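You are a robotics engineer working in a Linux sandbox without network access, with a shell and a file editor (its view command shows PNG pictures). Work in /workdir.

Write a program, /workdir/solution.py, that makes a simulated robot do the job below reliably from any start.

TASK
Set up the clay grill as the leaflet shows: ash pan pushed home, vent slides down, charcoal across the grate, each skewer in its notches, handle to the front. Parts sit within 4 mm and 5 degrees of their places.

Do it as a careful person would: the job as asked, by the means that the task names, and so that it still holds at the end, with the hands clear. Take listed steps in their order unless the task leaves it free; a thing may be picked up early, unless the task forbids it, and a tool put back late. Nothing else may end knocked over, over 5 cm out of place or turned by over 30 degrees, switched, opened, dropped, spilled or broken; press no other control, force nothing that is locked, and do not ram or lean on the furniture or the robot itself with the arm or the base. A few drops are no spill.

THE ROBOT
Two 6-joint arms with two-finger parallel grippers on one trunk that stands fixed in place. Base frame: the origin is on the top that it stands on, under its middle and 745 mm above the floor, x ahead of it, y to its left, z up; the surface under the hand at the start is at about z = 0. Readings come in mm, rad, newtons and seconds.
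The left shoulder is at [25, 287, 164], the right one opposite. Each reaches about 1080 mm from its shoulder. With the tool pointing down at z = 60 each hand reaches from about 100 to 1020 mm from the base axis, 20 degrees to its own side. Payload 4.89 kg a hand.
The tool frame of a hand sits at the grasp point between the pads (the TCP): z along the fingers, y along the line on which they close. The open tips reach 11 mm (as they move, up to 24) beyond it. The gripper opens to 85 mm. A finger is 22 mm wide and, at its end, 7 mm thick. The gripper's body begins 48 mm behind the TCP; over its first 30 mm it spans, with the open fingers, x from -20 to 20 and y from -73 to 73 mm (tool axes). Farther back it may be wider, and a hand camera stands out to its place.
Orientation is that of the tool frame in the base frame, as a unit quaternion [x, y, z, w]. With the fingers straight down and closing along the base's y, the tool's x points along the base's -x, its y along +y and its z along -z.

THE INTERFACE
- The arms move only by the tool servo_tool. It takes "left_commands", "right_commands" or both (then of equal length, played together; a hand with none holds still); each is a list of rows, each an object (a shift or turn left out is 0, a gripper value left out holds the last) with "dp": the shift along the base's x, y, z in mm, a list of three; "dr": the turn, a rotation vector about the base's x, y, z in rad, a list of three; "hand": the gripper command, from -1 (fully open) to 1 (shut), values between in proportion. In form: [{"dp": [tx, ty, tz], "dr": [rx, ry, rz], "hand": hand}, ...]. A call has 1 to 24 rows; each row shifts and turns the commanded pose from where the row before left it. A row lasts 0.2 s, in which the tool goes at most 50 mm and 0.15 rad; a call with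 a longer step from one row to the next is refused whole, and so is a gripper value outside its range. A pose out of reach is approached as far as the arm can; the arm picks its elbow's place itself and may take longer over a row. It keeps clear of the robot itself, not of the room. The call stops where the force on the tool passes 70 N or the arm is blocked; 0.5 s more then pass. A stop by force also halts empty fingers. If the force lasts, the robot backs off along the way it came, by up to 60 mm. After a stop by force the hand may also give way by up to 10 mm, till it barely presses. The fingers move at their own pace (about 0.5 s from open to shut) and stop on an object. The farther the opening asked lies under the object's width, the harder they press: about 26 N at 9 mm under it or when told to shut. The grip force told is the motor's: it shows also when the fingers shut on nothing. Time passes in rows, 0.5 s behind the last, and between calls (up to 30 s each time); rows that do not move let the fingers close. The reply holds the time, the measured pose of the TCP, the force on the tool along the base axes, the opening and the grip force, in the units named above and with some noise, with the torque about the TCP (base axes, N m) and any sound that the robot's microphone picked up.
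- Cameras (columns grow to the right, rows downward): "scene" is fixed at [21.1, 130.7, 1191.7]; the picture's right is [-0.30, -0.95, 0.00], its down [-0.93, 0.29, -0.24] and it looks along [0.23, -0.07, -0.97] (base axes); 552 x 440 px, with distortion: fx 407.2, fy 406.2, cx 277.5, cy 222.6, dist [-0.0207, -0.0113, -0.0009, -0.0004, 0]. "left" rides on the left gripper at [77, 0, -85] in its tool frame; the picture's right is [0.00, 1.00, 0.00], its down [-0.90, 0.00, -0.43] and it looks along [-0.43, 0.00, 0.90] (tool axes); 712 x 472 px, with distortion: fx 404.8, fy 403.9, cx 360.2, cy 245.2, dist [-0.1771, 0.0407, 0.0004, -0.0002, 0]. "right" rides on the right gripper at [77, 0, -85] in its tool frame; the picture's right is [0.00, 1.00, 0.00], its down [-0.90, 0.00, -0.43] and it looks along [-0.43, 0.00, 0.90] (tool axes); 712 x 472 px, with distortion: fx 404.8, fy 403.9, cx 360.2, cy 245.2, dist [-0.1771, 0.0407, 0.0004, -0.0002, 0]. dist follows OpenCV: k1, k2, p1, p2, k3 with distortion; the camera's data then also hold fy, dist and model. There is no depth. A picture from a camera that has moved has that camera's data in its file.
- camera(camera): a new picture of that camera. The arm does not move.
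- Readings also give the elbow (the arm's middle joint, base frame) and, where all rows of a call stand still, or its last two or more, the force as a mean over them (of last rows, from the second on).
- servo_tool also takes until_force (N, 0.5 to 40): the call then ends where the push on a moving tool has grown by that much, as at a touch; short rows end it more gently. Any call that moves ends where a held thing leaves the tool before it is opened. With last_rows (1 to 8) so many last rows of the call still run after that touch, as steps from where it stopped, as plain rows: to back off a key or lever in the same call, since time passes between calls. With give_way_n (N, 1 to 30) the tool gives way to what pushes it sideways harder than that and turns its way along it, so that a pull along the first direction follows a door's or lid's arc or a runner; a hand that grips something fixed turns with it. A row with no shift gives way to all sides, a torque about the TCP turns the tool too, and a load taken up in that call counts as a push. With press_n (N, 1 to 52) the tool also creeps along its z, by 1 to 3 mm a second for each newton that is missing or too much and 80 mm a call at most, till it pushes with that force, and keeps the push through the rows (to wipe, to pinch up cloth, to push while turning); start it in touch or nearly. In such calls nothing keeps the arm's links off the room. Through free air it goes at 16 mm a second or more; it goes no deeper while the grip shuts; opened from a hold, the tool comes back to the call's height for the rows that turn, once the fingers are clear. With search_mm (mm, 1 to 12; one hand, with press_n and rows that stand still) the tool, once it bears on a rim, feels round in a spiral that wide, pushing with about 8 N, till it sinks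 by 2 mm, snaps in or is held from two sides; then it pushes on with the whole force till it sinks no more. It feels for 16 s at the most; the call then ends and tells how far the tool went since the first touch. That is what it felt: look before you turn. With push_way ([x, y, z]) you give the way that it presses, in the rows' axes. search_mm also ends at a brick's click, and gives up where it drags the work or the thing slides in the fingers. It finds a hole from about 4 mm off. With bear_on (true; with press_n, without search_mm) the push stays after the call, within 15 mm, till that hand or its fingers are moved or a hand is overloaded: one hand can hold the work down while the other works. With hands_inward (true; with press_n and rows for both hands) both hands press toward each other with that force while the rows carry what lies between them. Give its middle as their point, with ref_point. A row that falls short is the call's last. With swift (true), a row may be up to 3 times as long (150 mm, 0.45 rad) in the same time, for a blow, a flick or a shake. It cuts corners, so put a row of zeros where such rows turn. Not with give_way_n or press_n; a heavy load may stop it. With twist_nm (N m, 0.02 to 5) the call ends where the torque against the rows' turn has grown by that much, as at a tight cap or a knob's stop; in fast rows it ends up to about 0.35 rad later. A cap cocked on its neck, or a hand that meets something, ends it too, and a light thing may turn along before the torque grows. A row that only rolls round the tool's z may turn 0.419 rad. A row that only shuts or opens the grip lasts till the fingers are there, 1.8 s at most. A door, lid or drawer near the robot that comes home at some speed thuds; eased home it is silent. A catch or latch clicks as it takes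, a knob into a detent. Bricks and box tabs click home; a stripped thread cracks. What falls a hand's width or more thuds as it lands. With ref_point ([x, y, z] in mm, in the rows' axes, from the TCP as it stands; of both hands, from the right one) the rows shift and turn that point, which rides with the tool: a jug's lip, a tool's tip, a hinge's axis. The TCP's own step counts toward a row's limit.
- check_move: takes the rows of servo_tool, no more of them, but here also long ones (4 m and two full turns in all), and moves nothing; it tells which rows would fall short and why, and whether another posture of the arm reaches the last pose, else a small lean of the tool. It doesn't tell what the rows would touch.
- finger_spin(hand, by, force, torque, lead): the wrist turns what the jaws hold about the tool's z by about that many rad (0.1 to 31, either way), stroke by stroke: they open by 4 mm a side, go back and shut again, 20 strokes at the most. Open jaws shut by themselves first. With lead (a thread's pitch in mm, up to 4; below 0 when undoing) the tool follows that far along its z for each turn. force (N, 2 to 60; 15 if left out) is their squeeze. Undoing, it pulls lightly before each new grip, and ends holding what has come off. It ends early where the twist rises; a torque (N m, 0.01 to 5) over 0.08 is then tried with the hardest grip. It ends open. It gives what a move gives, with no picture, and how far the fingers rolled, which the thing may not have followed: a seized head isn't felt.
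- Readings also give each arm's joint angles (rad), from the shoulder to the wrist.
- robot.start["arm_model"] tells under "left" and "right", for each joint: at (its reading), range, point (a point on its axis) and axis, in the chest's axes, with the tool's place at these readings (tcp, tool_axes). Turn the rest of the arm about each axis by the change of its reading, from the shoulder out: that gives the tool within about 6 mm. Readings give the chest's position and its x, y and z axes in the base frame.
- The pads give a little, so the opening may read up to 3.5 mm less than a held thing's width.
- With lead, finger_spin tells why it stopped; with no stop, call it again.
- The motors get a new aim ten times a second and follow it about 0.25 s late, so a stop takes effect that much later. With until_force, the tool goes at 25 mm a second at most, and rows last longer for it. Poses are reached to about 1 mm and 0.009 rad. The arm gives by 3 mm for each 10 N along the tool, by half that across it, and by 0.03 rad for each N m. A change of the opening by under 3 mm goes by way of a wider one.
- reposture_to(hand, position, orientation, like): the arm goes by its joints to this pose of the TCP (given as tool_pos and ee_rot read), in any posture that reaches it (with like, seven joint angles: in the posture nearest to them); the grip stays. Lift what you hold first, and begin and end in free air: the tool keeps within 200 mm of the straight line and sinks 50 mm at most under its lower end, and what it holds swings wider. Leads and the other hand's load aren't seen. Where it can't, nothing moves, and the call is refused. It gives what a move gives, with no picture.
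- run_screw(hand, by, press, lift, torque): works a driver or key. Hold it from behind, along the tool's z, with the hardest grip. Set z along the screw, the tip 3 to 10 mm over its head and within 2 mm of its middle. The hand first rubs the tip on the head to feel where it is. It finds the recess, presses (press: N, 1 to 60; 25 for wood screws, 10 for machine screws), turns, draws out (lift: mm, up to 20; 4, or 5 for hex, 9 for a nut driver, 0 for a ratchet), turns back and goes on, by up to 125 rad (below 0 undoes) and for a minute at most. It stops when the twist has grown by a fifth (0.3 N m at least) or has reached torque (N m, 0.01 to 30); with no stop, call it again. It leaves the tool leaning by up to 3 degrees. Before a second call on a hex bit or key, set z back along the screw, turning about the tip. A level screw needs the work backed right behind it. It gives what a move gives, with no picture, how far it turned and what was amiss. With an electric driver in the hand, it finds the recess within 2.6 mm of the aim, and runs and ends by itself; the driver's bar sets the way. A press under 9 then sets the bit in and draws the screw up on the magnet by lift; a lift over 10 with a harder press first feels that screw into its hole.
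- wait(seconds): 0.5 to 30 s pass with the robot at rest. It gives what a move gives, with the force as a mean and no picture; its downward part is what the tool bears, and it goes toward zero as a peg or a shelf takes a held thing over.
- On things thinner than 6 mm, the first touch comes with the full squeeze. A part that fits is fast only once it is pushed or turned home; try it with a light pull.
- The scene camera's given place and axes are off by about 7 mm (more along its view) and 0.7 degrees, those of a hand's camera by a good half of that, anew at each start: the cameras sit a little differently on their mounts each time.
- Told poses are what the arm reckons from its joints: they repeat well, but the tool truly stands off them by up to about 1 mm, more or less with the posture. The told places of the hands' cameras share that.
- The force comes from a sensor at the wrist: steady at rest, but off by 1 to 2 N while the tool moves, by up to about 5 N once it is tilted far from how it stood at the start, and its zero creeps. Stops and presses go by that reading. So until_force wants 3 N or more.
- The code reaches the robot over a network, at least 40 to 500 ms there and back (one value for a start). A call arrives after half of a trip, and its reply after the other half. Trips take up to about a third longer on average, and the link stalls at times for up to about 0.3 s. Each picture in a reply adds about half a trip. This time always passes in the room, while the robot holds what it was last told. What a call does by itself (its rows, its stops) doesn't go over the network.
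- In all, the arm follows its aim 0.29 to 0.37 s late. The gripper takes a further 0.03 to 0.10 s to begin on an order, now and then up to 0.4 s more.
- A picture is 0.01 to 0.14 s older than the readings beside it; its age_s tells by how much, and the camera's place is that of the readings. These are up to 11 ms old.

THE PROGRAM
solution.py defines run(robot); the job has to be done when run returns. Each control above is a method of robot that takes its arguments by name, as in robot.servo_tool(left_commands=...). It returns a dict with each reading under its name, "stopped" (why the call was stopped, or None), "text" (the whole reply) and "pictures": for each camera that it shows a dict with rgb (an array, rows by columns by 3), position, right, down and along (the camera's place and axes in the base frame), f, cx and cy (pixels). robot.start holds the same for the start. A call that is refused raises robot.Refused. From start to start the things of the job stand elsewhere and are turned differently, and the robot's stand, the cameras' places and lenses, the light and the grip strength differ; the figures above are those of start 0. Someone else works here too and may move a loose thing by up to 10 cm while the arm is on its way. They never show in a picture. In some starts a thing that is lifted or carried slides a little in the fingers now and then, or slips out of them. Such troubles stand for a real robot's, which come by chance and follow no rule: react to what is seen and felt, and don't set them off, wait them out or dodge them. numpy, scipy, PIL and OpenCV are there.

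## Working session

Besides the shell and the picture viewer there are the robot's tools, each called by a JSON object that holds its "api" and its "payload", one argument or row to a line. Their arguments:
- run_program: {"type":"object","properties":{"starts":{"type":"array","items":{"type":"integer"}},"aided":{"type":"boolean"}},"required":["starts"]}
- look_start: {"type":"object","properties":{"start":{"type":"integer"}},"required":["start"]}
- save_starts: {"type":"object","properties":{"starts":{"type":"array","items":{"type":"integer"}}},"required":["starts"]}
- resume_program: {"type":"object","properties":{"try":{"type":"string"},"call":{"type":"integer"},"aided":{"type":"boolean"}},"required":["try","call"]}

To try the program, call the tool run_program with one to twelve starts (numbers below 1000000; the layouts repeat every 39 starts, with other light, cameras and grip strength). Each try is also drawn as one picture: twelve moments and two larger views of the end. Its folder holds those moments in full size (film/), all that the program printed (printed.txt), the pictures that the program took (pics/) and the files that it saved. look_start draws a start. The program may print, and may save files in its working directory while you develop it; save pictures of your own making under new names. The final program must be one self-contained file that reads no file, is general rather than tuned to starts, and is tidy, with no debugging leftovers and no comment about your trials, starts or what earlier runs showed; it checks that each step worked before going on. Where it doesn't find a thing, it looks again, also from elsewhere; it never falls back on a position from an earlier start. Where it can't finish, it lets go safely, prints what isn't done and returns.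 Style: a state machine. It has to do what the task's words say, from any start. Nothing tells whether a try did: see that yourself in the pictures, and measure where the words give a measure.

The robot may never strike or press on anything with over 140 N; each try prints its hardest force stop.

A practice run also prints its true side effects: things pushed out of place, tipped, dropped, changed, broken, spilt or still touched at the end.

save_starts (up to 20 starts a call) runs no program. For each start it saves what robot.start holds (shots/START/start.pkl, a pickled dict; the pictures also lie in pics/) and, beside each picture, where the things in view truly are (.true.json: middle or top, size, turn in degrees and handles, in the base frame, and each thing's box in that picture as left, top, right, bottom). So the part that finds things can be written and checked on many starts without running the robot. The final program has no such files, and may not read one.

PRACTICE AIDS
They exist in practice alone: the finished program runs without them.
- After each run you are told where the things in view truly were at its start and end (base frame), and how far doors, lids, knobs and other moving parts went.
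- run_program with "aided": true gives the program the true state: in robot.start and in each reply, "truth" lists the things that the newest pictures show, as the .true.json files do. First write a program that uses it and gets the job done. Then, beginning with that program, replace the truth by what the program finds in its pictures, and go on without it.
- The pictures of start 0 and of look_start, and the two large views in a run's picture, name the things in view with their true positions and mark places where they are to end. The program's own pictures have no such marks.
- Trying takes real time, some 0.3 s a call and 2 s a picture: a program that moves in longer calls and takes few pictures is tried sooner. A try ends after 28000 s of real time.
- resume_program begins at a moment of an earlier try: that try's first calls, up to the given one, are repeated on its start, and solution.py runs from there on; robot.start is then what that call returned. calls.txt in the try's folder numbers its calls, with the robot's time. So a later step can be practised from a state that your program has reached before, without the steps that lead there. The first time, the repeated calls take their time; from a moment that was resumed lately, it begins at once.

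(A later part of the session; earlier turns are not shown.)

```bash
cd /workdir && cat dev/src/10_geometry.py dev/src/20_shapes.py
```

```text
"""Sets up the clay grill as its leaflet shows.

The hand cameras survey the table, and each part is found by fitting its outline to the
pictures. A state machine then takes the leaflet's steps in order. For each part it plans a
grip that clears the room, looks again, grips, measures the part in the hand, seats it by
touch and checks the result. Lengths are in mm, angles in rad and poses are 4 x 4 matrices.
"""
import functools
import itertools
import math
from collections import Counter, namedtuple

import cv2
import numpy as np
from scipy.linalg import block_diag
from scipy.ndimage import maximum_filter1d, uniform_filter1d
from scipy.optimize import linprog
from scipy.spatial.transform import Rotation

# ------------------------------------------------------------------------------- geometry

X, Y, Z = np.eye(3)
DEG = math.pi / 180


def shift(x=0.0, y=0.0, z=0.0):
    pose = np.eye(4)
    pose[:3, 3] = x, y, z
    return pose


def turn(axis, angle):
    pose = np.eye(4)
    pose[:3, :3] = cv2.Rodrigues(np.asarray(axis, float) * angle)[0]
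    return pose


def standing(x, y, yaw, z=0.0):
    return shift(x, y, z) @ turn(Z, yaw)


def nudge(step):
    """The pose for a step of three shifts and a rotation vector."""
    return shift(*step[:3]) @ turn(step[3:6], 1.0)


def inverse(pose):
    back = np.eye(4)
    back[:3, :3] = pose[:3, :3].T
    back[:3, 3] = -pose[:3, :3].T @ pose[:3, 3]
    return back


def moved(pose, points):
    return np.asarray(points, float) @ pose[:3, :3].T + pose[:3, 3]


def yaw_of(pose):
    return math.atan2(pose[1, 0], pose[0, 0])


def wrapped(angle):
    return (angle + math.pi) % (2 * math.pi) - math.pi


def difference(start, end):
    """The shift and the rotation vector that lead from one pose to another, in base axes."""
    spin = Rotation.from_matrix(end[:3, :3] @ start[:3, :3].T).as_rotvec()
    return end[:3, 3] - start[:3, 3], spin


def apart(first, second):
    """The distance and the angle between two poses."""
    return tuple(float(np.linalg.norm(part)) for part in difference(first, second))


def between(start, end, share):
    step, spin = difference(start, end)
    pose = turn(spin, share) @ start
    pose[:3, 3] = start[:3, 3] + share * step
    return pose


def unit(vectors):
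    return vectors / np.maximum(np.linalg.norm(vectors, axis=-1, keepdims=True), 1e-9)


def beads(start, end, radius, count):
    """Balls (x, y, z, radius) strung evenly along a line."""
    share = np.linspace(0, 1, count)[:, None]
    return np.c_[(1 - share) * start + share * end, np.full(count, float(radius))]


def moved_balls(pose, balls):
    return np.c_[moved(pose, balls[:, :3]), balls[:, 3]]


def ball_gap(first, second):
    """The least distance between two sets of balls."""
    a, b = first[:, :3], second[:, :3]
    square = (a * a).sum(1)[:, None] + (b * b).sum(1) - 2 * a @ b.T
    return float((np.sqrt(square.clip(0)) - first[:, 3:] - second[:, 3]).min())


class Solid:
    """A union of boxes, each a pose and three half sizes."""

    def __init__(self, poses=(), halves=()):
        self.poses = np.array(poses, float).reshape(-1, 4, 4)
        self.halves = np.array(halves, float).reshape(-1, 3)

    def __add__(self, other):
        return Solid(np.r_[self.poses, other.poses], np.r_[self.halves, other.halves])

    def at(self, pose):
        return Solid(pose @ self.poses, self.halves)

    def grown(self, margin):
        return Solid(self.poses, self.halves + margin)

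    def distances(self, points):
        """From each box to each point; below zero inside."""
        local = (points - self.poses[:, None, :3, 3]) @ self.poses[:, :3, :3]
        over = np.abs(local) - self.halves[:, None]
        return np.sqrt((over.clip(0) ** 2).sum(2)) + over.max(2).clip(None, 0)

    def distance(self, points):
        return self.distances(points).min(0, initial=np.inf)

    def near(self, balls, reach):
        """Those of the boxes that may be within a reach of a set of balls."""
        low, high = (balls[:, :3] - balls[:, 3:]).min(0), (balls[:, :3] + balls[:, 3:]).max(0)
        extent = (np.abs(self.poses[:, :3, :3]) @ self.halves[:, :, None])[:, :, 0] + reach
        near = ((self.poses[:, :3, 3] + extent > low) & (self.poses[:, :3, 3] - extent < high)).all(1)
        return Solid(self.poses[near], self.halves[near])

    def gap(self, balls, enough=40.0):
        """The least distance to a set of balls, as far as it is under what is enough."""
        return float((self.near(balls, enough).distance(balls[:, :3]) - balls[:, 3]).min(initial=enough))

    def heights(self, points):
        """How high the solid stands at the spot of each point; zero beside it."""
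        top = np.zeros(len(points))
        for pose, half in zip(self.poses, self.halves):
            origin = (points * (1, 1, 0) - pose[:3, 3]) @ pose[:3, :3]
            first, second = ((end - origin) / (pose[2, :3] + 1e-9) for end in (-half, half))
            low, high = np.minimum(first, second).max(1), np.maximum(first, second).min(1)
            top = np.maximum(top, high * (low < high))
        return top

    def crossed(self, eye, points, length=1.0):
        """Which lines from the eye to the points, times a length, pass through a box."""
        rays = (points - eye).T
        hit = np.zeros(len(points), bool)
        for pose, half in zip(self.poses, self.halves):
            origin = (eye - pose[:3, 3]) @ pose[:3, :3]
            scale = 1 / (pose[:3, :3].T @ rays + 1e-9)
            first, second = (-half - origin)[:, None] * scale, (half - origin)[:, None] * scale
            enter = np.minimum(first, second).max(0).clip(0)
            hit |= enter < np.maximum(first, second).min(0).clip(None, length)
        return hit

    def skin(self, spacing):
        """Points all over the outside."""
        points = [np.zeros((0, 3))]
        for pose, half in zip(self.poses, self.halves):
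            ticks = [np.linspace(-h, h, math.ceil(2 * h / spacing) + 1) for h in half]
            points.append(moved(pose, list(itertools.product(*ticks))))
        points = np.vstack(points)
        return points[self.distance(points) > -0.1]

    def edges(self):
        """The twelve edges of every box, as pairs of end points."""
        corners = np.array(list(itertools.product((-1, 1), repeat=3)))
        pairs = [(i, i + bit) for i in range(8) for bit in (1, 2, 4) if not i & bit]
        return [moved(pose, corners[list(pair)] * half)
                for pose, half in zip(self.poses, self.halves) for pair in pairs]


def box(x, y, z):
    """A box from its three ranges; a single number stands for a range about zero."""
    spans = np.array([(-s, s) if np.isscalar(s) else sorted(s) for s in (x, y, z)], float)
    return Solid([shift(*spans.mean(1))], [(spans[:, 1] - spans[:, 0]) / 2])


def union(solids):
    return sum(solids, Solid())


def doubled(solid):
    """A solid together with its copy half a turn about z."""
    return solid + solid.at(turn(Z, math.pi))


def beam(start, end, half_width, half_depth=None, across=X):
    """A box laid along a line."""
    start, end = np.asarray(start, float), np.asarray(end, float)
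    along = unit(end - start)
    side = np.cross(along, across)
    side = unit(side if np.linalg.norm(side) > 0.1 else np.cross(along, Y))
    pose = shift(*(start + end) / 2)
    pose[:3, :3] = np.c_[np.cross(side, along), side, along]
    return Solid([pose], [(half_width, half_depth or half_width, np.linalg.norm(end - start) / 2)])




# --------------------------------------------------------------------------- the things' shapes

# Ranges of brightness, redness and greenness, as logarithms and against the table's wood.
TINTS = {
    "white": ((0.45, 9), (-0.8, -0.35), (-0.15, 0.1)),
    "paper": ((-0.2, 0.8), (-0.7, -0.3), (-0.15, 0.1)),
    "steel": ((-0.3, 0.8), (-0.8, -0.42), (-0.15, 0.1)),
    "iron": ((-0.7, -0.05), (-0.8, -0.33), (-0.15, 0.1)),
    "black": ((-9, -0.55), (-1.0, -0.22), (-0.2, 0.1)),
    "blue": ((-0.8, 0.5), (-9, -0.85), (-0.2, 0.1)),
    "green": ((-0.3, 9), (-0.6, 0.0), (0.19, 9)),
    "brown": ((-0.7, 0.3), (0.19, 9), (-0.3, 0.0)),
    "red": ((-9, 9), (0.1, 9), (-9, -0.2)),
    "wood": ((-0.55, 0.4), (-0.15, 0.15), (-0.08, 0.08)),
}
TINT_BLUR = np.array([0.2, 0.15, 0.08])


def loop(points):
    return list(zip(points, points[1:] + points[:1]))


def tops(solid):
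    """The edges round the top faces of a solid's boxes."""
    return [edge for i, edge in enumerate(solid.edges()) if i % 12 in (3, 4, 7, 10)]


def marks(edges, spacing, weight=1.0, radius=0.0, outline_only=False):
    """Rows of point, direction, length stood for, weight, signed radius and the outline flag."""
    rows = []
    for start, end in np.array(edges, float).reshape(-1, 2, 3):
        length = np.linalg.norm(end - start)
        count = max(1, round(length / spacing) - 1)
        rows += [[*(start + (end - start) * (i + 1) / (count + 1)), *unit(end - start),
                  length / (count + 1), weight, radius, outline_only] for i in range(count)]
    return np.array(rows).reshape(-1, 10)


def rod_marks(start, end, radius, spacing):
    return np.vstack([marks([(start, end)], spacing, radius=side * radius) for side in (-1, 1)])


def ball_marks(centre, radius):
    return np.array([[*centre, math.sin(a), math.cos(a), 0, 3, 1, side * radius, False]
                     for a in np.linspace(-1, 1, 9) for side in (-1, 1)])


class Shape:
    """A kind of thing: its bulk, the edges that pictures show of it and its look from above.

    The look is a height, the size of a chart's cell and a list of patches: tint, weight, boxes.
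    """

    def __init__(self, name, solid, look, creases=(), outline=1.0, spacing=4.0, extra=(),
                 height=0.0, symmetry=1):
        self.name, self.solid, self.look, self.height = name, solid, look, height
        self.turns = [turn(Z, 2 * math.pi * i / symmetry) for i in range(symmetry)]
        rows = [marks(creases, spacing), *extra]
        if outline:
            rows.append(marks(solid.edges(), spacing, outline, outline_only=True))
        self.marks = np.vstack(rows)
        self.core = solid.grown(-0.4)
        self.balls = np.pad(solid.skin(11.0), ((0, 0), (0, 1)))
        self.radius = np.linalg.norm(self.balls[:, :2], axis=1).max()

    def skin(self):
        """Like the balls, but so dense that a skewer's stick can't pass between them."""
        return np.pad(self.solid.skin(4.0), ((0, 0), (0, 1)))

    def edges_seen(self, eye):
        """The rows of the marks that an eye sees, with round things brought to their outline."""
        rows = self.marks.copy()
        aside = unit(np.cross(rows[:, 3:6], rows[:, :3] - eye))
        rows[:, :3] += rows[:, 8:9] * aside
        keep = (rows[:, 8] != 0) | ~self.core.crossed(eye, rows[:, :3])
        unsure = keep & (rows[:, 9] > 0)
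        left, right = (self.solid.crossed(eye, rows[unsure, :3] + side * aside[unsure], 9.0)
                       for side in (-0.3, 0.3))
        keep[unsure] = left != right
        return rows[keep]


def ring(outer_x, outer_y, inner_x, inner_y, z):
    return doubled(box(outer_x, (inner_y, outer_y), z) + box((inner_x, outer_x), inner_y, z))


def make_grill():
    walls = ring(125, 67.5, 107, 49.5, (12, 115))
    inside = box(107, 49.5, (12, 26)) + doubled(box((77, 107), 49.5, (26, 58)))
    rails = doubled(union(box((125, 133), y, (26.5, top)) for y, top in ((20, 30), ((20, 30), 70), ((-30, -20), 70))))
    rim = tops(box(125, 67.5, (0, 115)) + box(106.6, 49.3, (0, 114)))
    look = 115, 4, [("white", 0.7, ring(125, 67.5, 107, 49.5, 1)), ("black", 0.3, box(100, 42, 1))]
    return Shape("grill", walls + inside + rails, look, rim, outline=0, symmetry=2)


def make_leaflet():
    foot, top, back = (0, -96.5, 0), (0, 96.5, 265), (0, 96.5, 0)
    solid = beam(foot, top, 210, 1) + beam(foot, back, 210, 1) + beam(top, back, 210, 1)
    corners, beside = (box(x, (-96.5, -60), 1) + box(-x, (-96.5, -60), 1)
                       for x in np.array([(170, 210), (220, 250)]))
    look = 12, 5, [("paper", 0.6, box(210, (-96.5, -70), 1)), ("paper", 0.3, corners),
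                   ("wood", 0.4, box(210, (-118, -104), 1)), ("wood", 0.3, beside)]
    sheet = loop([(-210, -96.5, 1.5), (210, -96.5, 1.5), (210, 94.5, 264), (-210, 94.5, 264)])
    borders = [((x, -96.5, 1.5), (x, 94.5, 264)) for x in (-199, 199)]
    return Shape("leaflet", solid, look, sheet + borders, outline=0, spacing=6)


def make_dish():
    solid = box(80, 90, (0, 5)) + ring(82.5, 92.5, 77, 87, (0, 11))
    sides = [edge for sign in (-1, 1) for edge in (((82.5 * sign, -78, 10), (82.5 * sign, 78, 10)),
                                                  ((-68, 92.5 * sign, 10), (68, 92.5 * sign, 10)))]
    return Shape("dish", solid, (8, 4, [("blue", 1, box(80, 90, 1))]), sides, outline=0, symmetry=2)


def make_pan():
    tray, front = box(75, (-43, 72), (0, 16)), box(80, (-45.8, -42.8), (0, 30))
    tab = box(3.8, (-71.7, -45.8), (5, 27))
    walls = [box((72, 75), (-43, 72), (0, 16)), box((-75, -72), (-43, 72), (0, 16)),
             box(75, (69, 72), (0, 16)), box(75, (-43, 72), (0, 3))]
    rim = [edge for x, y in ((75, 72), (72, 69))
           for edge in loop([(-x, -43, 16), (-x, y, 16), (x, y, 16), (x, -43, 16)])[:3]]
    look = 16, 3, [("steel", 0.85, tray), ("black", 0.15, tab)]
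    return Shape("ash pan", union(walls) + front + tab, look, rim + tops(front), outline=0.4, spacing=3)


def make_slide():
    plate, tab = box((-15, -12), 25, (0, 44)), box((-12, 15), 5, (0, 33))
    look = 36, 1.5, [("steel", 1, tab + box((-15.5, -11.5), 25, 1))]
    return Shape("vent slide", plate + tab, look, tops(plate + tab), outline=0.35, spacing=2)


def make_grate():
    plate, ribs = box(105, 48, (0, 6)), doubled(box((31, 35), 25, (6, 22)))
    slots = union(box((x - 2.6, x + 2.6), 33.5, (0, 6)) for x in (-88, -66, -44, -16, 0, 16, 44, 66, 88))
    return Shape("grate", plate + ribs, (6, 3, [("iron", 1, plate)]), tops(slots), symmetry=2)


def make_log():
    solid = union(box(10.3, 42, 17.8).at(turn(Y, i * math.pi / 3)) for i in range(3))
    return Shape("log", solid, (20, 3, [("black", 1, box(20, 42, 1))]), spacing=3, height=17.8, symmetry=2)


def make_frame():
    plate = ring(129, 71.5, 107, 49.5, (12, 16))
    skirt = ring(129, 71.5, 126.5, 69, (0, 12))
    pockets = union(box((108, 127), (y - 9.6, y + 9.6), (16, 25)) for y in (-55, 55))
    look = 12, 3, [("black", 1, plate)]
    return Shape("rim frame", plate + skirt + doubled(pockets), look, symmetry=2)


def make_bar():
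    ticks = -123, -72.7, -59.3, -6.7, 6.7, 59.3, 72.7, 123
    teeth = union(box(ticks[i:i + 2], 6, (9, 16)) for i in range(0, 8, 2))
    look = 16, 2, [("steel", 1, box(123, 6, 1))]
    return Shape("notched bar", box(123, 6, (0, 9)) + teeth, look, tops(teeth), outline=0.3,
                 spacing=2.5, symmetry=2)


def make_skewer(name, tint, radius, beaded):
    food = box(radius, 39, radius)
    rows = [rod_marks((0, -105, 0), (0, -41, 0), 2, 3), rod_marks((0, 41, 0), (0, 64, 0), 2, 3),
            marks([((-2, -105, 0), (2, -105, 0))], 1)]
    if beaded:
        rows += [ball_marks((0, y, 0), radius) for y in (-26, 0, 26)]
        plan = union(box(*sizes, 1).at(shift(y=y)) for y in (-26, 0, 26) for sizes in ((12, 6), (7, 12)))
    else:
        rows += [marks([((-6, side * y, z), (6, side * y, z))], 2, radius=side * bend)
                 for side in (-1, 1) for y, z, bend in ((36.5, 8, 2.5), (13, 10, 0))]
        rows.append(rod_marks((0, -39, 0), (0, 39, 0), radius, 3))
        plan = food
    solid = food.grown([-1, 0, -1]) + box(2, (-105, 72), 2)
    return Shape(name + " skewer", solid, (radius + 4, 2, [(tint, 1, plan)]), outline=0, extra=rows,
                 height=radius)


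GRILL, LEAFLET, DISH, PAN, SLIDE = make_grill(), make_leaflet(), make_dish(), make_pan(), make_slide()
GRATE, LOG, FRAME, BAR = make_grate(), make_log(), make_frame(), make_bar()
DUMPLING = make_skewer("dumpling", "white", 13, True)
LEEK = make_skewer("leek", "green", 11, False)
MEATBALL = make_skewer("meatball", "brown", 13, True)
SKEWERS = DUMPLING, LEEK, MEATBALL
SEAL = np.array([41, -67.5, 79])
```

```bash
cd /workdir && cat dev/src/50_vision.py
```

```text
# ------------------------------------------------------------------------------------- seeing

CAMERA_MOUNT = shift(76.7, 0, -84.4) @ turn(Y, -math.asin(0.4302)) @ turn(Z, math.pi / 2)


class Placed:
    """A thing with its pose: in the base frame or, while a hand holds it, in the tool frame."""

    def __init__(self, shape, pose, held=False):
        self.shape, self.pose, self.held = shape, pose, held

    def solid(self):
        return self.shape.solid.at(self.pose)

    def balls(self):
        return moved_balls(self.pose, self.shape.balls)

    def sunk(self, solid):
        """How deep the thing and a solid reach into each other."""
        near = solid.near(self.balls(), 0)
        return -min(near.gap(self.balls()), self.solid().distance(near.skin(11.0)).min(initial=0))

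    def pivot(self):
        """The frame in which the pose is corrected."""
        return np.eye(4) if self.held else shift(*self.pose[:3, 3])

    def correct(self, step):
        self.pose = self.pivot() @ nudge(step) @ inverse(self.pivot()) @ self.pose


class View:
    """A picture of a hand camera, with what of the robot stood in its way."""

    def __init__(self, picture, position, mount, gap, arms):
        self.rgb = cv2.GaussianBlur(picture["rgb"].astype(np.float32), (0, 0), 0.6)
        self.focus, self.centre = (picture["f"], picture["fy"]), (picture["cx"], picture["cy"])
        self.bend = picture["dist"][:4]
        axes = Rotation.from_matrix(np.c_[picture["right"], picture["down"], picture["along"]])
        self.tool = shift(*position)
        self.tool[:3, :3] = axes.as_matrix() @ CAMERA_MOUNT[:3, :3].T
        self.mount, self.gap = mount, gap
        self.fingers = (finger_pads(gap) + finger_mounts(gap)).at(self.tool)
        self.arms = arms
        self.colours = None

    def camera(self):
        return self.tool @ self.mount.pose

    def eye(self):
        return self.camera()[:3, 3]

    def project(self, points):
        """The pixels of points, and which of them lie in the picture."""
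        local = moved(inverse(self.camera()), points)
        x, y = local[:, :2].T / np.maximum(local[:, 2], 1.0)
        k1, k2, p1, p2 = self.bend
        square = x * x + y * y
        scale = 1 + k1 * square + k2 * square ** 2
        bent = np.c_[x * scale + 2 * p1 * x * y + p2 * (square + 2 * x * x),
                     y * scale + 2 * p2 * x * y + p1 * (square + 2 * y * y)]
        pixels = bent * self.focus + self.centre
        size = np.array(self.rgb.shape[1::-1])
        return pixels, (local[:, 2] > 20) & (pixels > 3).all(1) & (pixels < size - 4).all(1)

    def hidden(self, points, solid):
        return (self.fingers.grown(1.5) + self.arms + solid).crossed(self.eye(), points)

    def colour_map(self):
        """Brightness, redness and greenness of each pixel against the table's wood."""
        if self.colours is None:
            level = np.log(self.rgb + 0.04 * np.percentile(self.rgb, 75))
            colours = level @ np.float32([[1 / 3, 1, -0.5], [1 / 3, 0, 1], [1 / 3, -1, -0.5]])
            some = colours[:300:3, ::3].reshape(-1, 3)
            warm = (some[:, 1] > 0.33) & (np.abs(some[:, 2]) < 0.2)
            self.colours = colours - np.median(some[warm] if warm.any() else some, axis=0)
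        return self.colours


def sample(image, pixels):
    pixels = pixels.astype(np.float32)
    return cv2.remap(image, pixels[..., 0], pixels[..., 1], cv2.INTER_LINEAR,
                     borderMode=cv2.BORDER_REPLICATE)


def tinted(colours, tint):
    """How far colours are of a tint, from 0 to 1."""
    low, high = np.array(TINTS[tint]).T
    off = np.maximum(low - colours, colours - high) / TINT_BLUR
    return (1 - off.max(-1)).clip(0, 1).astype(np.float32)


class Chart:
    """The pictures laid onto a level plane, each spot from the camera most nearly above it."""

    def __init__(self, views, area, height, cell, solid):
        (x0, x1), (y0, y1) = area
        self.cell = cell
        self.spots = np.dstack(np.meshgrid(np.arange(x0, x1, cell), np.arange(y0, y1, cell), [height]))
        size, thin = self.spots.shape[:2], max(1, round(7 / cell))
        coarse = self.spots[::thin, ::thin]
        self.colours, best = np.zeros((*size, 3), np.float32), np.zeros(size)
        for view in views:
            rays = coarse - view.eye()
            merit = -rays[..., 2] / np.linalg.norm(rays, axis=2) ** 2
            merit *= view.project(coarse.reshape(-1, 3))[1].reshape(merit.shape)
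            merit[merit > 0] *= ~view.hidden(coarse[merit > 0], solid)
            merit = cv2.erode(merit, np.ones((2, 2)), anchor=(0, 0))
            merit = merit.repeat(thin, 0).repeat(thin, 1)[:size[0], :size[1]]
            better = merit > best
            pixels = np.zeros((*size, 2))
            pixels[better] = view.project(self.spots[better])[0]
            self.colours[better] = sample(view.colour_map(), pixels)[better]
            best[better] = merit[better]
        self.seen = best > 0

    def share(self, tint):
        return np.where(self.seen, tinted(self.colours, tint), np.float32(0.25))

    def matches(self, look, symmetry, count):
        """The best places for a look, as pairs of score and pose."""
        reach = max(np.linalg.norm(np.array(solid.edges())[..., :2], axis=2).max() for *_, solid in look)
        ticks = np.arange(-math.ceil(reach / self.cell + 7), math.ceil(reach / self.cell + 8)) * self.cell
        plane = np.dstack(np.meshgrid(ticks, ticks, [0.0]))
        stencils = []
        for tint, weight, solid in look:
            flat = Solid(solid.poses, solid.halves + 999 * Z)
            distance = flat.distance(plane.reshape(-1, 3)).reshape(plane.shape[:2])
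            inside = (0.5 - distance / self.cell).clip(0, 1)
            stencil = inside / inside.sum()
            if tint != "wood":
                around = (distance > 1.5 * self.cell) & (distance < 6 * self.cell)
                stencil -= around / around.sum()
            stencils.append((self.share(tint), (weight * stencil).astype(np.float32)))
        steps = math.ceil(2 * math.pi / symmetry * reach / (2.2 * self.cell))
        best, yaws = np.full(self.seen.shape, -1, np.float32), np.zeros(self.seen.shape)
        middle = (len(ticks) // 2,) * 2
        for yaw in np.arange(steps) * 2 * math.pi / symmetry / steps:
            spin = cv2.getRotationMatrix2D(middle, -yaw / DEG, 1)
            score = sum(cv2.filter2D(share, -1, cv2.warpAffine(stencil, spin, stencil.shape))
                        for share, stencil in stencils)
            yaws[score > best] = yaw
            best = np.maximum(best, score)
        found = []
        for _ in range(count):
            row, column = np.unravel_index(best.argmax(), best.shape)
            found.append((float(best[row, column]), standing(*self.spots[row, column, :2], yaws[row, column])))
            cv2.circle(best, (int(column), int(row)), round(24 / self.cell), -1, -1)
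        return found


class Trace:
    """How strong the picture's edges are across each edge mark of a thing, within a reach."""

    STEP = 0.5

    def __init__(self, view, thing, solid, spread, reach):
        parent = view.tool if thing.held else np.eye(4)
        pose, eye = parent @ thing.pose, view.eye()
        rows = thing.shape.edges_seen(moved(inverse(pose), eye))
        points, ways = moved(pose, rows[:, :3]), rows[:, 3:6] @ pose[:3, :3].T
        pixels, keep = view.project(points)
        if thing.shape is not PADS:
            keep[keep] = ~view.hidden(points[keep], solid)
        rows, points, ways, pixels = rows[keep], points[keep], ways[keep], pixels[keep]
        along = view.project(points + ways)[0] - pixels
        self.weights = rows[:, 7] * (np.linalg.norm(along, axis=1) * rows[:, 6] / 4).clip(0, 1)
        along = unit(along)
        across = along[:, ::-1] * (-1, 1)
        pull = np.stack([((view.project(points + 0.1 * axis)[0] - pixels) * across).sum(1) / 0.1
                         for axis in (X, Y, Z)], axis=1)
        self.slopes = {}
        for item, frame, sign in ((thing, parent @ thing.pivot(), 1), (view.mount, view.tool @ view.mount.pivot(), -1)):
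            moments = np.cross(points - frame[:3, 3], pull)
            self.slopes[item] = sign * np.c_[pull @ frame[:3, :3], moments @ frame[:3, :3]]
        swing = np.linalg.norm(self.slopes[thing] * spread, axis=1).max(initial=0)
        self.reach = math.ceil(min(reach + 2.2 * swing, 90))
        self.pixels, self.across, self.vagueness = pixels, across, 1 + np.abs(rows[:, 8:9]) / 8
        if len(points):
            self.measure(view.rgb, along)

    def measure(self, rgb, along):
        offsets = np.arange(-self.reach - 1.5, self.reach + 1.6, self.STEP)
        line = self.pixels[:, None] + offsets[:, None] * self.across[:, None]
        profile = sum(sample(rgb, line + step * along[:, None]) for step in (-2.4, -1.2, 0, 1.2, 2.4)) / 5
        change = profile[:, 4:] - profile[:, :-4]
        level = uniform_filter1d(profile, 25, axis=1)[:, 2:-2] + 10
        shading = (change * unit(level)).sum(2)
        contrast = np.sqrt(shading ** 2 + 9 * ((change ** 2).sum(2) - shading ** 2).clip(0))
        before, middle, after = contrast[:, :-2], contrast[:, 1:-1], contrast[:, 2:]
        peak = (middle > before) & (middle >= after)
        fine = 0.5 * (before - after) / np.minimum(before - 2 * middle + after, -1e-6)
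        self.places = offsets[3:-3] + self.STEP * fine * peak
        relative = middle / np.linalg.norm(level[:, 1:-1], axis=2)
        self.strength = peak * relative ** 2 / (relative ** 2 + 0.09 ** 2)

    def scores(self, offsets, blur):
        """The edge strength met by each column of offsets."""
        width = 2 * round(blur / self.STEP) + 1
        table = uniform_filter1d(maximum_filter1d(self.strength, width, axis=1), width, axis=1)
        table[:, [0, -1]] = table.mean(1, keepdims=True)
        columns = ((offsets + self.reach) / self.STEP + 0.5).astype(int).clip(0, table.shape[1] - 1)
        return self.weights @ np.take_along_axis(table, columns, axis=1)

    def nearest(self, offsets, width):
        """For each mark, the way to the likeliest edge and how far it can be trusted.

        Shading makes the outline of a round thing vaguer than an edge.
        """
        misses = self.places - offsets[:, None]
        trust = self.strength * np.exp(-0.5 * (misses / width / self.vagueness) ** 2)
        best = trust.argmax(1)[:, None]
        return (np.take_along_axis(table, best, axis=1)[:, 0] for table in (misses, trust))


def traces(views, thing, solid, spread=0.0, reach=5.0):
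    found = [Trace(view, thing, solid, spread, reach) for view in views]
    return [trace for trace in found if trace.weights.sum() > 0.5]


def rough_fit(views, thing, solid, spread):
    """Moves a thing to where most of its edges are met, by a narrowing random search."""
    found = traces(views, thing, solid, spread)
    if not found:
        return
    random = np.random.default_rng(0)
    total = sum(trace.weights.sum() for trace in found)
    swing = max(trace.reach for trace in found) - 5
    best, scale = np.zeros((1, 6)), 1.1
    while True:
        steps = np.r_[best, best[random.integers(len(best), size=900)] + scale * random.normal(size=(900, 6))]
        steps *= spread > 0
        blur = max(0.7, 0.11 * scale * swing)
        score = sum(trace.scores(trace.slopes[thing] @ (steps * spread).T, blur) for trace in found)
        best = steps[np.argsort(0.004 * (steps ** 2).sum(1) - score / total)[:25]]
        if scale * swing < 1.5:
            break
        scale *= 0.45
    thing.correct(best[0] * spread)


def fine_fit(sights, spreads, widths=(1.6, 1.0)):
    """Adjusts poses and camera mounts, each within its spread, till the edges match."""
    items = list(spreads)
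    spread = np.concatenate([spreads[item] for item in items])
    done = np.zeros(len(spread))
    for width in widths:
        found = [trace for sight in sights for trace in traces(*sight, reach=2 + 2 * width)]
        slopes = [np.hstack([trace.slopes.get(item, np.zeros((len(trace.weights), 6))) for item in items])
                  * spread for trace in found]
        step = np.zeros(len(spread))
        for _ in range(5):
            stiffness, push = np.eye(len(spread)), -(done + step)
            for trace, slope in zip(found, slopes):
                misses, trust = trace.nearest(slope @ step, width)
                weighted = slope.T * trust * trace.weights
                stiffness, push = stiffness + weighted @ slope, push + weighted @ misses
            step += np.linalg.solve(stiffness, push)
        done += step
        for item, part in zip(items, (step * spread).reshape(-1, 6)):
            item.correct(part)


SURE = 0.75


class Support(namedtuple("Support", "share seen")):
    """The share of a thing's edge marks that the pictures bear out, and how many of them are in view."""

    def balance(self):
        """The marks that are borne out less those that are not."""
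        return self.seen * (2 * self.share - 1)


def support(views, thing, solid):
    met = total = 0.0
    for trace in traces(views, thing, solid):
        _, trust = trace.nearest(np.zeros(len(trace.weights)), 1.3)
        met += trace.weights @ (trust / 0.6).clip(0, 1)
        total += trace.weights.sum()
    return Support(met / (total + 3), total)


def spread_of(sideways, spin, rise=0.0, tilt=0.0):
    return np.array([sideways, sideways, rise, tilt * DEG, tilt * DEG, spin * DEG])


def locate(views, thing, solid, spread):
    """Fits one thing to the pictures and returns its support."""
    rough_fit(views, thing, solid, spread)
    fine_fit([(views, thing, solid)], {thing: spread})
    return support(views, thing, solid)


def make_pads():
    tip, inner = tip_reach(FULL_GAP), FULL_GAP / 2
    lines = [((11, side * y, tip - 34), (11, side * y, tip - 5)) for side in (-1, 1) for y in (inner, inner + 7)]
    lines += [((-7, side * inner, tip), (7, side * inner, tip)) for side in (-1, 1)]
    lines += [((-11, side * inner, tip - 30), (-11, side * inner, tip - 5)) for side in (-1, 1)]
    return Shape("finger pads", finger_pads(FULL_GAP), None, lines, outline=0, spacing=1.5)


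PADS = make_pads()


def best_fit(views, thing, solid, spread, starts):
    """Fits a thing from each of some poses, keeps the best fit and returns its support."""
    fits = []
    for thing.pose in starts:
        fits.append((locate(views, thing, solid, spread), thing.pose))
    best, thing.pose = max(fits, key=lambda fit: fit[0].balance())
    return best


def refit(views, thing, solid, near, far, starts):
    """Fits a thing near where it is believed to be, unless a wider fit from other starts is clearly better."""
    first = locate(views, thing, solid, near)
    if first.share > 0.92 or not starts:
        return first
    rival = Placed(thing.shape, thing.pose, thing.held)
    second = best_fit(views, rival, solid, far, starts)
    if second.balance() - first.balance() < 0.14 * max(first.seen, second.seen):
        return first
    thing.pose = rival.pose
    return second


def calibrate_by_pads(views):
    """Corrects the place of a camera on its hand by where it shows the open fingers."""
    pads, spread = Placed(PADS, np.eye(4), held=True), spread_of(2.5, 0, 4)
    best_fit(views[:2], pads, Solid(), spread, [shift(x, y) for x in range(-10, 11, 5) for y in range(-10, 11, 5)])
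    best_fit(views, pads, Solid(), spread, [shift(*pads.pose[:2, 3], z) for z in range(-18, 19, 4)])
    views[0].mount.correct(np.r_[-pads.pose[:3, 3], 0, 0, 0])


def calibrate_by_grill(views, grill):
    """Corrects a camera's mount and the grill's pose together, and returns the grill's support."""
    pads = Placed(PADS, np.eye(4), held=True)
    rough_fit(views, grill, Solid(), spread_of(4, 2))
    spreads = {grill: spread_of(5, 2, 0.3), views[0].mount: spread_of(3, 0.5, 3, 0.5)}
    for widths in ((7, 7, 5, 4), (2.5, 1.6, 1, 1)):
        fine_fit([(views, grill, Solid()), (views[-1:], pads, Solid())], spreads, widths)
    return min(support([view], grill, Solid()).share for view in views[-2:])


def likely_places(views, shape, area, solid, count, level=0.0, least=0.45):
    """Where in an area and on a level the pictures have the look of a shape, as pairs of score and pose."""
    height, cell, patches = shape.look
    symmetry = 2 if shape in SKEWERS else len(shape.turns)
    found = Chart(views, area, level + height, cell, solid).matches(patches, symmetry, count)
    flips = (0, math.pi) if shape in SKEWERS else (0,)
    return [(score, pose @ turn(Z, flip)) for score, pose in found if score > least for flip in flips]


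def find_standing(views, shape, area, solid, count, ground):
    """Up to so many things of a shape that stand in an area beside a solid, the surest first."""
    cell = shape.look[1]
    spread = spread_of(1.3 * cell, 40 * cell / shape.radius + 0.5)
    found = []
    for score, pose in likely_places(views, shape, area, solid, count + 3):
        thing = Placed(shape, pose @ shift(z=ground(pose) + shape.height))
        share = locate(views, thing, solid, spread).share
        if share > SURE:
            found.append((score + 2 * share, thing))
    things = []
    for _, thing in sorted(found, key=lambda pair: -pair[0]):
        if thing.sunk(solid) < 3:
            things.append(thing)
            solid += thing.solid()
    return things[:count]


def settled(shape, pose, bed):
    """The pose in which a thing comes to rest when it is let down level onto a solid."""
    level = standing(*pose[:2, 3], yaw_of(pose))
    points = moved(level, shape.skin[:, :3])
    needs = bed.heights(points) - points[:, 2]
    plane = np.c_[np.ones(len(points)), points[:, :2] - pose[:2, 3]]
    rise, *slope = linprog(plane.mean(0), -plane, -needs, bounds=[(0, None), (-0.6, 0.6), (-0.6, 0.6)]).x
    return shift(*pose[:2, 3], rise) @ turn(np.arctan([slope[1], -slope[0], 0]), 1) @ turn(Z, yaw_of(pose))


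def front_shown(views, pose):
    """Whether the grill's side toward -y of a pose bears the red seal; None where none shows it."""
    seal = moved(pose, [SEAL + (x, 0, z) for x in (-3, 0, 3) for z in (-3, 0, 3)])
    shares = []
    for view in views:
        pixels, inside = view.project(seal)
        facing = unit(view.eye() - seal[4]) @ -pose[:3, 1]
        if facing > 0.22 and inside.all() and not view.hidden(seal, Solid()).any():
            shares.append(tinted(sample(view.colour_map(), pixels[None]), "red").mean())
    return bool(max(shares) > 0.4) if shares else None


def station(eye, target, heading):
    """The tool pose with the camera at an eye, looking at a target, its fingers on one side."""
    along = unit(np.subtract(target, eye))
    right = unit(np.cross([math.cos(heading), math.sin(heading), 0], along))
    camera = shift(*eye)
    camera[:3, :3] = np.c_[right, np.cross(along, right), along]
    return camera @ inverse(CAMERA_MOUNT)
```

```bash
cd /workdir && cat dev/src/30_arm.py dev/src/40_hand.py
```

```text
# -------------------------------------------------------------------------- the robot's body

FULL_GAP = 85.0
DOWN = turn(Y, math.pi)
LINK_BEADS = block_diag(*(np.linspace((1, 0), (0, 1), count) for count in (4, 4, 14, 4, 12, 5, 4, 4)))


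def tip_reach(gap):
    """How far the finger tips stand beyond the grasp point; they swing on a link."""
    return math.sqrt(57.15 ** 2 - ((gap - 10) / 2) ** 2) - 32.95


def finger_joints(gap):
    """The finger tip's reach, and the ends of one finger's outer and inner link."""
    half, tip = gap / 2, tip_reach(gap)
    outer = np.array([[0, half + 24, tip - 45], [0, 56 + 0.1 * gap, -60 - 0.32 * gap]])
    inner = np.array([[0, half + 8, tip - 44], [0, 13, -70]])
    return tip, outer, inner


def finger_pads(gap):
    tip = tip_reach(gap)
    return doubled(box(11, (gap / 2, gap / 2 + 7), (tip - 37.5, tip)))


def finger_mounts(gap):
    """What carries the pads, as the hand's own camera has it in the way."""
    tip, outer, inner = finger_joints(gap)
    back = box(7.5, (gap / 2 + 7, gap / 2 + 13.5), (tip - 40, tip - 4))
    knuckle = box(14, (gap / 2, gap / 2 + 32), (tip - 56, tip - 37))
    return doubled(back + knuckle + beam(*outer, 14, 8) + beam(*inner, 19.5, 7))


@functools.lru_cache(maxsize=200)
def hand_balls(gap):
    """The gripper and its camera, in the tool frame."""
    tip, outer, inner = finger_joints(gap)
    half = gap / 2
    finger = [beads([x, half + 3.5, tip - 3.5], [x, half + 3.5, tip - 34], 3.5, 6)
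              for x in (-7.5, -2.5, 2.5, 7.5)]
    for side in (-1, 1):
        finger += [beads([4 * side, half + 9, tip - 11], [4 * side, half + 9, tip - 36], 4, 4),
                   beads(*(outer + 7 * side * X), 8, 5), beads(*(inner + 12 * side * X), 8, 4)]
    finger = np.vstack(finger)
    collar = [(26 * math.cos(a), 26 * math.sin(a), -114, 12) for a in np.arange(8) * math.pi / 4]
    body = [(0, 0, -68, 20), (0, 22, -85, 21), (0, -22, -85, 21), (0, 0, -138, 38),
            (81, 0, -98, 20), (52, 0, -117, 10), (-43, 0, -93, 16), (-43, 0, -110, 16)]
    return np.vstack([finger, finger * [1, -1, 1, 1], collar, body])


def bulk_of(balls):
    """A hand's balls without those of the finger pads."""
    return balls[balls[:, 3] > 5]


class Linkage:
    """Kinematics of one arm, with its elbow up and its wrist pointing outward."""

    def __init__(self, start, name):
        model = start["arm_model"][name]
        points = np.array(model["point"])
        self.side = 1 if name == "left" else -1
        self.base = points[0] + start["chest position"]
        self.limits = np.delete(np.array(model["range"]), 2, axis=0)
        across = np.array(model["axis"][1])
        flat = points - np.outer(points @ across, across)
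        self.upper, self.fore = np.linalg.norm(flat[3:5] - flat[2:4], axis=1)
        self.offset = abs((points[5] - points[0]) @ across)
        self.wrist = abs((points[6] - points[5]) @ model["axis"][5])
        self.hand = abs((model["tcp"] - points[5]) @ model["axis"][6])

    def skeleton(self, joints):
        """Elbow and wrist in the arm's plane, the ways across it and along the wrist, the tool."""
        heading = -self.side * joints[0]
        out = np.array([math.cos(heading), math.sin(heading), 0])
        across = np.array([-out[1], out[0], 0])
        leans = joints[1], joints[1] + joints[2], joints[1] + joints[2] - joints[3] + math.pi / 2
        upper, fore, along = (math.sin(lean) * out + math.cos(lean) * Z for lean in leans)
        elbow = self.base + self.upper * upper
        wrist = elbow + self.fore * fore
        inward = -self.side * across
        under = math.cos(leans[2]) * out - math.sin(leans[2]) * Z
        tool_z = math.sin(joints[4]) * under + math.cos(joints[4]) * inward
        aside = math.cos(joints[4]) * under - math.sin(joints[4]) * inward
        tool_x = -math.cos(joints[5]) * along - math.sin(joints[5]) * aside
        tool = shift(*(wrist + self.offset * inward + self.wrist * along + self.hand * tool_z))
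        tool[:3, :3] = np.c_[tool_x, np.cross(tool_z, tool_x), tool_z]
        return elbow, wrist, inward, along, tool

    def tool(self, joints):
        return self.skeleton(joints)[4]

    def solve(self, tool):
        """The joint angles for a tool pose, or None where it is out of reach."""
        tool_x, tool_z = tool[:3, 0], tool[:3, 2]
        centre = tool[:3, 3] - self.hand * tool_z - self.base
        radius = math.hypot(*centre[:2])
        if radius < self.offset + 10:
            return None
        heading = math.atan2(centre[1], centre[0]) + self.side * math.asin(self.offset / radius)
        out = np.array([math.cos(heading), math.sin(heading), 0])
        inward = self.side * np.array([out[1], -out[0], 0])
        bend = math.acos(np.clip(tool_z @ inward, -1, 1))
        lean = math.atan2(-tool_z[2], tool_z @ out)
        along = math.sin(lean) * out + math.cos(lean) * Z
        wrist = centre - self.wrist * along
        far, high = wrist @ out, wrist[2]
        cosine = (far ** 2 + high ** 2 - self.upper ** 2 - self.fore ** 2) / (2 * self.upper * self.fore)
        if abs(cosine) > 1:
            return None
        elbow = math.acos(cosine)
        shoulder = math.atan2(far, high) - math.atan2(
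            self.fore * math.sin(elbow), self.upper + self.fore * cosine)
        under = math.cos(lean) * out - math.sin(lean) * Z
        aside = math.cos(bend) * under - math.sin(bend) * inward
        return np.array([wrapped(-self.side * heading), shoulder, elbow,
                         shoulder + elbow - lean + math.pi / 2, bend,
                         math.atan2(-tool_x @ aside, -tool_x @ along)])

    def slack(self, joints):
        """The least angle to the end of a joint's range, a stretched elbow or a stretched wrist."""
        return min((joints - self.limits[:, 0]).min() - 0.05, (self.limits[:, 1] - joints).min() - 0.05,
                   joints[2] - 0.22, joints[4] - 0.45, math.pi - 0.45 - joints[4])

    def links(self, joints):
        """Column, shoulder, upper arm, elbow, forearm and three wrist links: ends and radius."""
        elbow, wrist, inward, along, tool = self.skeleton(joints)
        base, corner = self.base, wrist + self.offset * inward
        centre = corner + self.wrist * along
        return [(base - 130 * Z, base + 20 * Z, 62), (base + 40 * inward, base + 158 * inward, 60),
                (base + 138 * inward, elbow + 138 * inward, 50),
                (elbow + 27 * inward, elbow + 147 * inward, 56),
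                (elbow + 7 * inward, wrist + 7 * inward, 40),
                (wrist - 13 * inward, wrist + 127 * inward, 41),
                (corner - 10 * along, centre + 10 * along, 41),
                (centre - 20 * tool[:3, 2], centre + 80 * tool[:3, 2], 41)]

    def balls(self, joints):
        """The links as balls, in groups: column and shoulder, upper arm, forearm, wrist."""
        ends = np.array([[*start, radius, *end, radius] for start, end, radius in self.links(joints)])
        return np.split(LINK_BEADS @ ends.reshape(-1, 4), (8, 22, 38))

    def solid(self, joints):
        return union(beam(start, end, radius).grown([0, 0, 0.7 * radius])
                     for start, end, radius in self.links(joints))


def joint_angles(reply, name):
    return np.delete(np.array(reply[name + "_joint angles"], float), 2)




# ------------------------------------------------------------------------------ moving a hand

MARGIN = 18.0


class Setback(Exception):
    """A step has not gone as planned; the job may still go on."""


class Hand:
    """One arm with its gripper and its camera."""

    def __init__(self, robot, name):
        self.robot, self.name = robot, name
        self.arm = Linkage(robot.start, name)
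        self.mount = Placed(None, CAMERA_MOUNT)
        self.load = None
        self.read(robot.start)
        self.aim = self.pose

    def read(self, reply):
        self.pose = shift(*reply[self.name + "_tool_pos"])
        self.pose[:3, :3] = Rotation.from_quat(reply[self.name + "_ee_rot"]).as_matrix()
        self.joints = joint_angles(reply, self.name)
        self.gap = reply[self.name + "_finger_gap"]
        self.squeeze = reply[self.name + "_grasp_force"]

    def send(self, rows, **options):
        reply = self.robot.servo_tool(**{self.name + "_commands": rows}, **options)
        self.read(reply)
        return reply["stopped"]

    def follow(self, path, step=40.0, spin=0.12, **options):
        """Goes through the poses. Returns why it stopped short of the last, or None."""
        poses = [self.aim]
        for goal in path:
            start = poses[-1]
            distance, angle = apart(start, goal)
            count = max(1, math.ceil(distance / step), math.ceil(angle / spin))
            poses += [between(start, goal, (i + 1) / count) for i in range(count)]
        for first in range(0, len(poses) - 1, 24):
            part = poses[first:first + 25]
            steps = [difference(*pair) for pair in zip(part, part[1:])]
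            stop = self.send([{"dp": dp.tolist(), "dr": dr.tolist()} for dp, dr in steps], **options)
            distance, angle = apart(self.pose, part[-1])
            if stop or distance > 6 or angle > 0.06:
                self.aim = self.pose
                return stop or "the arm fell short"
            self.aim = part[-1]
        return None

    def move(self, path, **options):
        """Goes through the poses, where nothing should be in the way."""
        stop = self.follow(path, **options)
        if stop:
            raise Setback(f"the {self.name} hand stopped on its way: {stop}")
        step, spin = difference(self.aim, self.pose)
        aim = turn(spin * (np.abs(spin) > 0.009), 1) @ self.aim
        aim[:3, 3] = self.aim[:3, 3] + step * (np.abs(step) > 1.0)
        self.aim = aim

    def feel_to(self, path, step, target):
        """Goes through the poses slowly, and no farther than to a touch."""
        if self.follow(path, step=step, until_force=7) and apart(self.pose, path[-1])[0] > 3:
            raise Setback(f"the fingers have met something before {target}")

    def set_gap(self, gap):
        self.send([{"hand": float(np.clip(1 - 2 * gap / FULL_GAP, -1, 1))}])

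    def pinch(self, width):
        """Closes the fingers on soft food, just so far that they hold it without a dent."""
        for gap in width - np.arange(0.8, 3.4, 0.5):
            self.set_gap(gap + 6)
            self.set_gap(gap)
            if self.squeeze > 2:
                break

    def is_at(self, joints):
        return np.abs(joints - self.joints).max() < 0.1

    def holds(self):
        """Whether the fingers press on something between them."""
        return self.gap > 1 and self.squeeze > 0.7

    def balls(self, joints):
        hand = moved_balls(self.arm.tool(joints), bulk_of(hand_balls(FULL_GAP)))
        return np.vstack(self.arm.balls(joints) + [hand])


class Space:
    """What an arm has to keep clear of: the things in the room, the other arm and itself."""

    def __init__(self, arm, solid, other, gaps, load=None):
        self.arm, self.solid, self.other, self.load = arm, solid, other, load
        self.hand = np.vstack([hand_balls(gap) for gap in gaps])

    def clearance(self, tool):
        """The free room in mm at a tool pose. The robot won't come as near to itself as to things."""
        joints = self.arm.solve(tool)
        if joints is None:
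            return -math.inf
        shoulder, upper, fore, wrist = self.arm.balls(joints)
        hand = moved_balls(tool, self.hand)
        bulk, links, root = bulk_of(hand), np.r_[upper, fore, wrist], np.r_[shoulder, upper]
        own = [ball_gap(bulk, upper) - 38, ball_gap(bulk, shoulder) - 20, ball_gap(wrist, root) - 36]
        if self.other is not None:
            own.append(ball_gap(np.r_[links, bulk], self.other) - 45)
            root = np.r_[root, self.other]
        free = [2 * min(own) + 2, 400 * self.arm.slack(joints), self.solid.gap(hand), self.solid.gap(links) - 10]
        if self.load is not None:
            load = moved_balls(tool, self.load)
            free += [self.solid.gap(load), ball_gap(load, root) - 5]
        return min(free)

    def least(self, poses, floor=0.0):
        """The least free room at some tool poses; it stops at the first that is under a floor."""
        room = math.inf
        for pose in poses:
            room = min(room, self.clearance(pose))
            if room < floor:
                break
        return room

    def passes(self, path, margin):
        """Whether the arm can follow the poses in one posture, and with that much room."""
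        joints = [self.arm.solve(pose) for pose in path]
        if any(angles is None for angles in joints) or np.abs(np.diff(joints, axis=0)).max() > 0.7:
            return False
        return self.least(path[::-4] + path, margin) >= margin

    def route(self, start, end):
        """A clear way between two tool poses, as a list of legs, or None."""
        return self.low_route(start, end) or self.winding_route(start, end)

    def low_route(self, start, end):
        """The lowest clear way that goes up, round the arm's column and down."""
        base = self.arm.base
        tight = [min(self.clearance(pose) - 1, 6) for pose in (start, end)]
        for rise, radius in itertools.product((None, 0, 25, 60, 110, 180), (0, 340, 420)):
            height = -math.inf if rise is None else max(start[2, 3], end[2, 3]) + rise
            ends = [raised(pose, base, height, radius) for pose in (start, end)]
            legs = [straight(start, ends[0]), straight(ends[1], end)]
            if not all(len(leg) == 1 or self.passes(leg, room) for leg, room in zip(legs, tight)):
                continue
            for middle in swings(base, *ends):
                if self.passes(middle, MARGIN):
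                    return [leg[1:] for leg in (legs[0], middle, legs[1]) if len(leg) > 1]
        return None

    def winding_route(self, start, end):
        """A way where two trees of joint moves meet, grown at random from its two ends."""
        ends = [self.arm.solve(pose) for pose in (start, end)]
        if any(joints is None for joints in ends):
            return None
        rooms = [min(self.clearance(pose) - 1, 6) for pose in (start, end)]

        def free(joints):
            need = min(MARGIN, *(room + 50 * stride(joints, own) for room, own in zip(rooms, ends)))
            return self.clearance(self.arm.tool(joints)) >= need

        def advance(tree, aim):
            way = min(tree, key=lambda way: stride(way[-1], aim))
            steps = list(itertools.takewhile(free, joint_line(way[-1], aim)))
            tree += [way + [joints] for joints in steps[::-6]]
            return way + steps[-1:]

        random = np.random.default_rng(0)
        trees = [[ends[0]]], [[ends[1]]]
        for attempt in range(300):
            side, aim = attempt % 2, ends[0] + random.random() * (ends[1] - ends[0])
            aim += random.normal((0, -0.2, -0.1, -0.3, 0, 0), (0.5, 0.25, 0.35, 0.2, 0.2, 1.2))
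            aim[3] = aim[1] + aim[2] + random.normal(0, 0.3)
            first = advance(trees[side], aim)
            second = advance(trees[1 - side], first[-1])
            if stride(first[-1], second[-1]) < 1e-6:
                way = (first + second[-2::-1])[::1 - 2 * side]
                legs = []
                while len(way) > 1:
                    skip = next((i for i in range(len(way) - 1, 1, -1)
                                 if all(map(free, joint_line(way[0], way[i])))), 1)
                    legs.append([self.arm.tool(joints) for joints in joint_line(way[0], way[skip])])
                    way = way[skip:]
                return legs + [[end]]
        return None


def stride(first, second):
    """How far apart two sets of joint angles are, with the wrist counting less."""
    return float(np.linalg.norm((first - second) * (1, 1, 0.8, 0.45, 0.35, 0.3)))


def joint_line(start, end):
    return np.linspace(start, end, math.ceil(stride(start, end) / 0.033) + 1)[1:]


def raised(pose, base, height, radius):
    """A pose brought up to a height and out to a distance from the arm's column."""
    out = pose[:2, 3] - base[:2]
    out = unit(out) * max(0.0, radius - np.linalg.norm(out))
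    return shift(*out, max(0.0, height - pose[2, 3])) @ pose


def straight(start, end, step=20.0):
    count = math.ceil(apart(start, end)[0] / step - 1e-6)
    return [start] + [between(start, end, (i + 1) / count) for i in range(count)]


def stepwise(poses, step):
    """Poses at most a step apart on the way through some others."""
    return poses[:1] + [pose for pair in zip(poses, poses[1:]) for pose in straight(*pair, step)[1:]]


def twist_of(tool):
    x, y, z, w = Rotation.from_matrix((tool @ DOWN)[:3, :3]).as_quat()
    return wrapped(2 * math.atan2(z, w))


def swings(base, start, end):
    """Ways round the arm's column, with the tool turning either way; a level load stays level."""
    polar = np.array([(math.hypot(*out[:2]), math.atan2(out[1], out[0]), out[2])
                      for out in (start[:3, 3] - base, end[:3, 3] - base)])
    twists = twist_of(start), twist_of(end)
    leans = [turn(Z, -twist) @ pose for twist, pose in zip(twists, (start, end))]
    reach, heading, height = polar[1] - polar[0]
    length = math.hypot(reach, heading * polar[:, 0].max(), height)
    short = wrapped(twists[1] - twists[0])
    for spin in (short, short - math.copysign(2 * math.pi, short)):
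        count = max(1, math.ceil(length / 28), math.ceil((abs(spin) + apart(*leans)[1]) / 0.115))
        path = []
        for share in np.linspace(0, 1, count + 1):
            far, way, high = polar[0] + share * (polar[1] - polar[0])
            pose = turn(Z, twists[0] + share * spin) @ between(*leans, share)
            pose[:3, 3] = base + (far * math.cos(way), far * math.sin(way), high)
            path.append(pose)
        yield path
```

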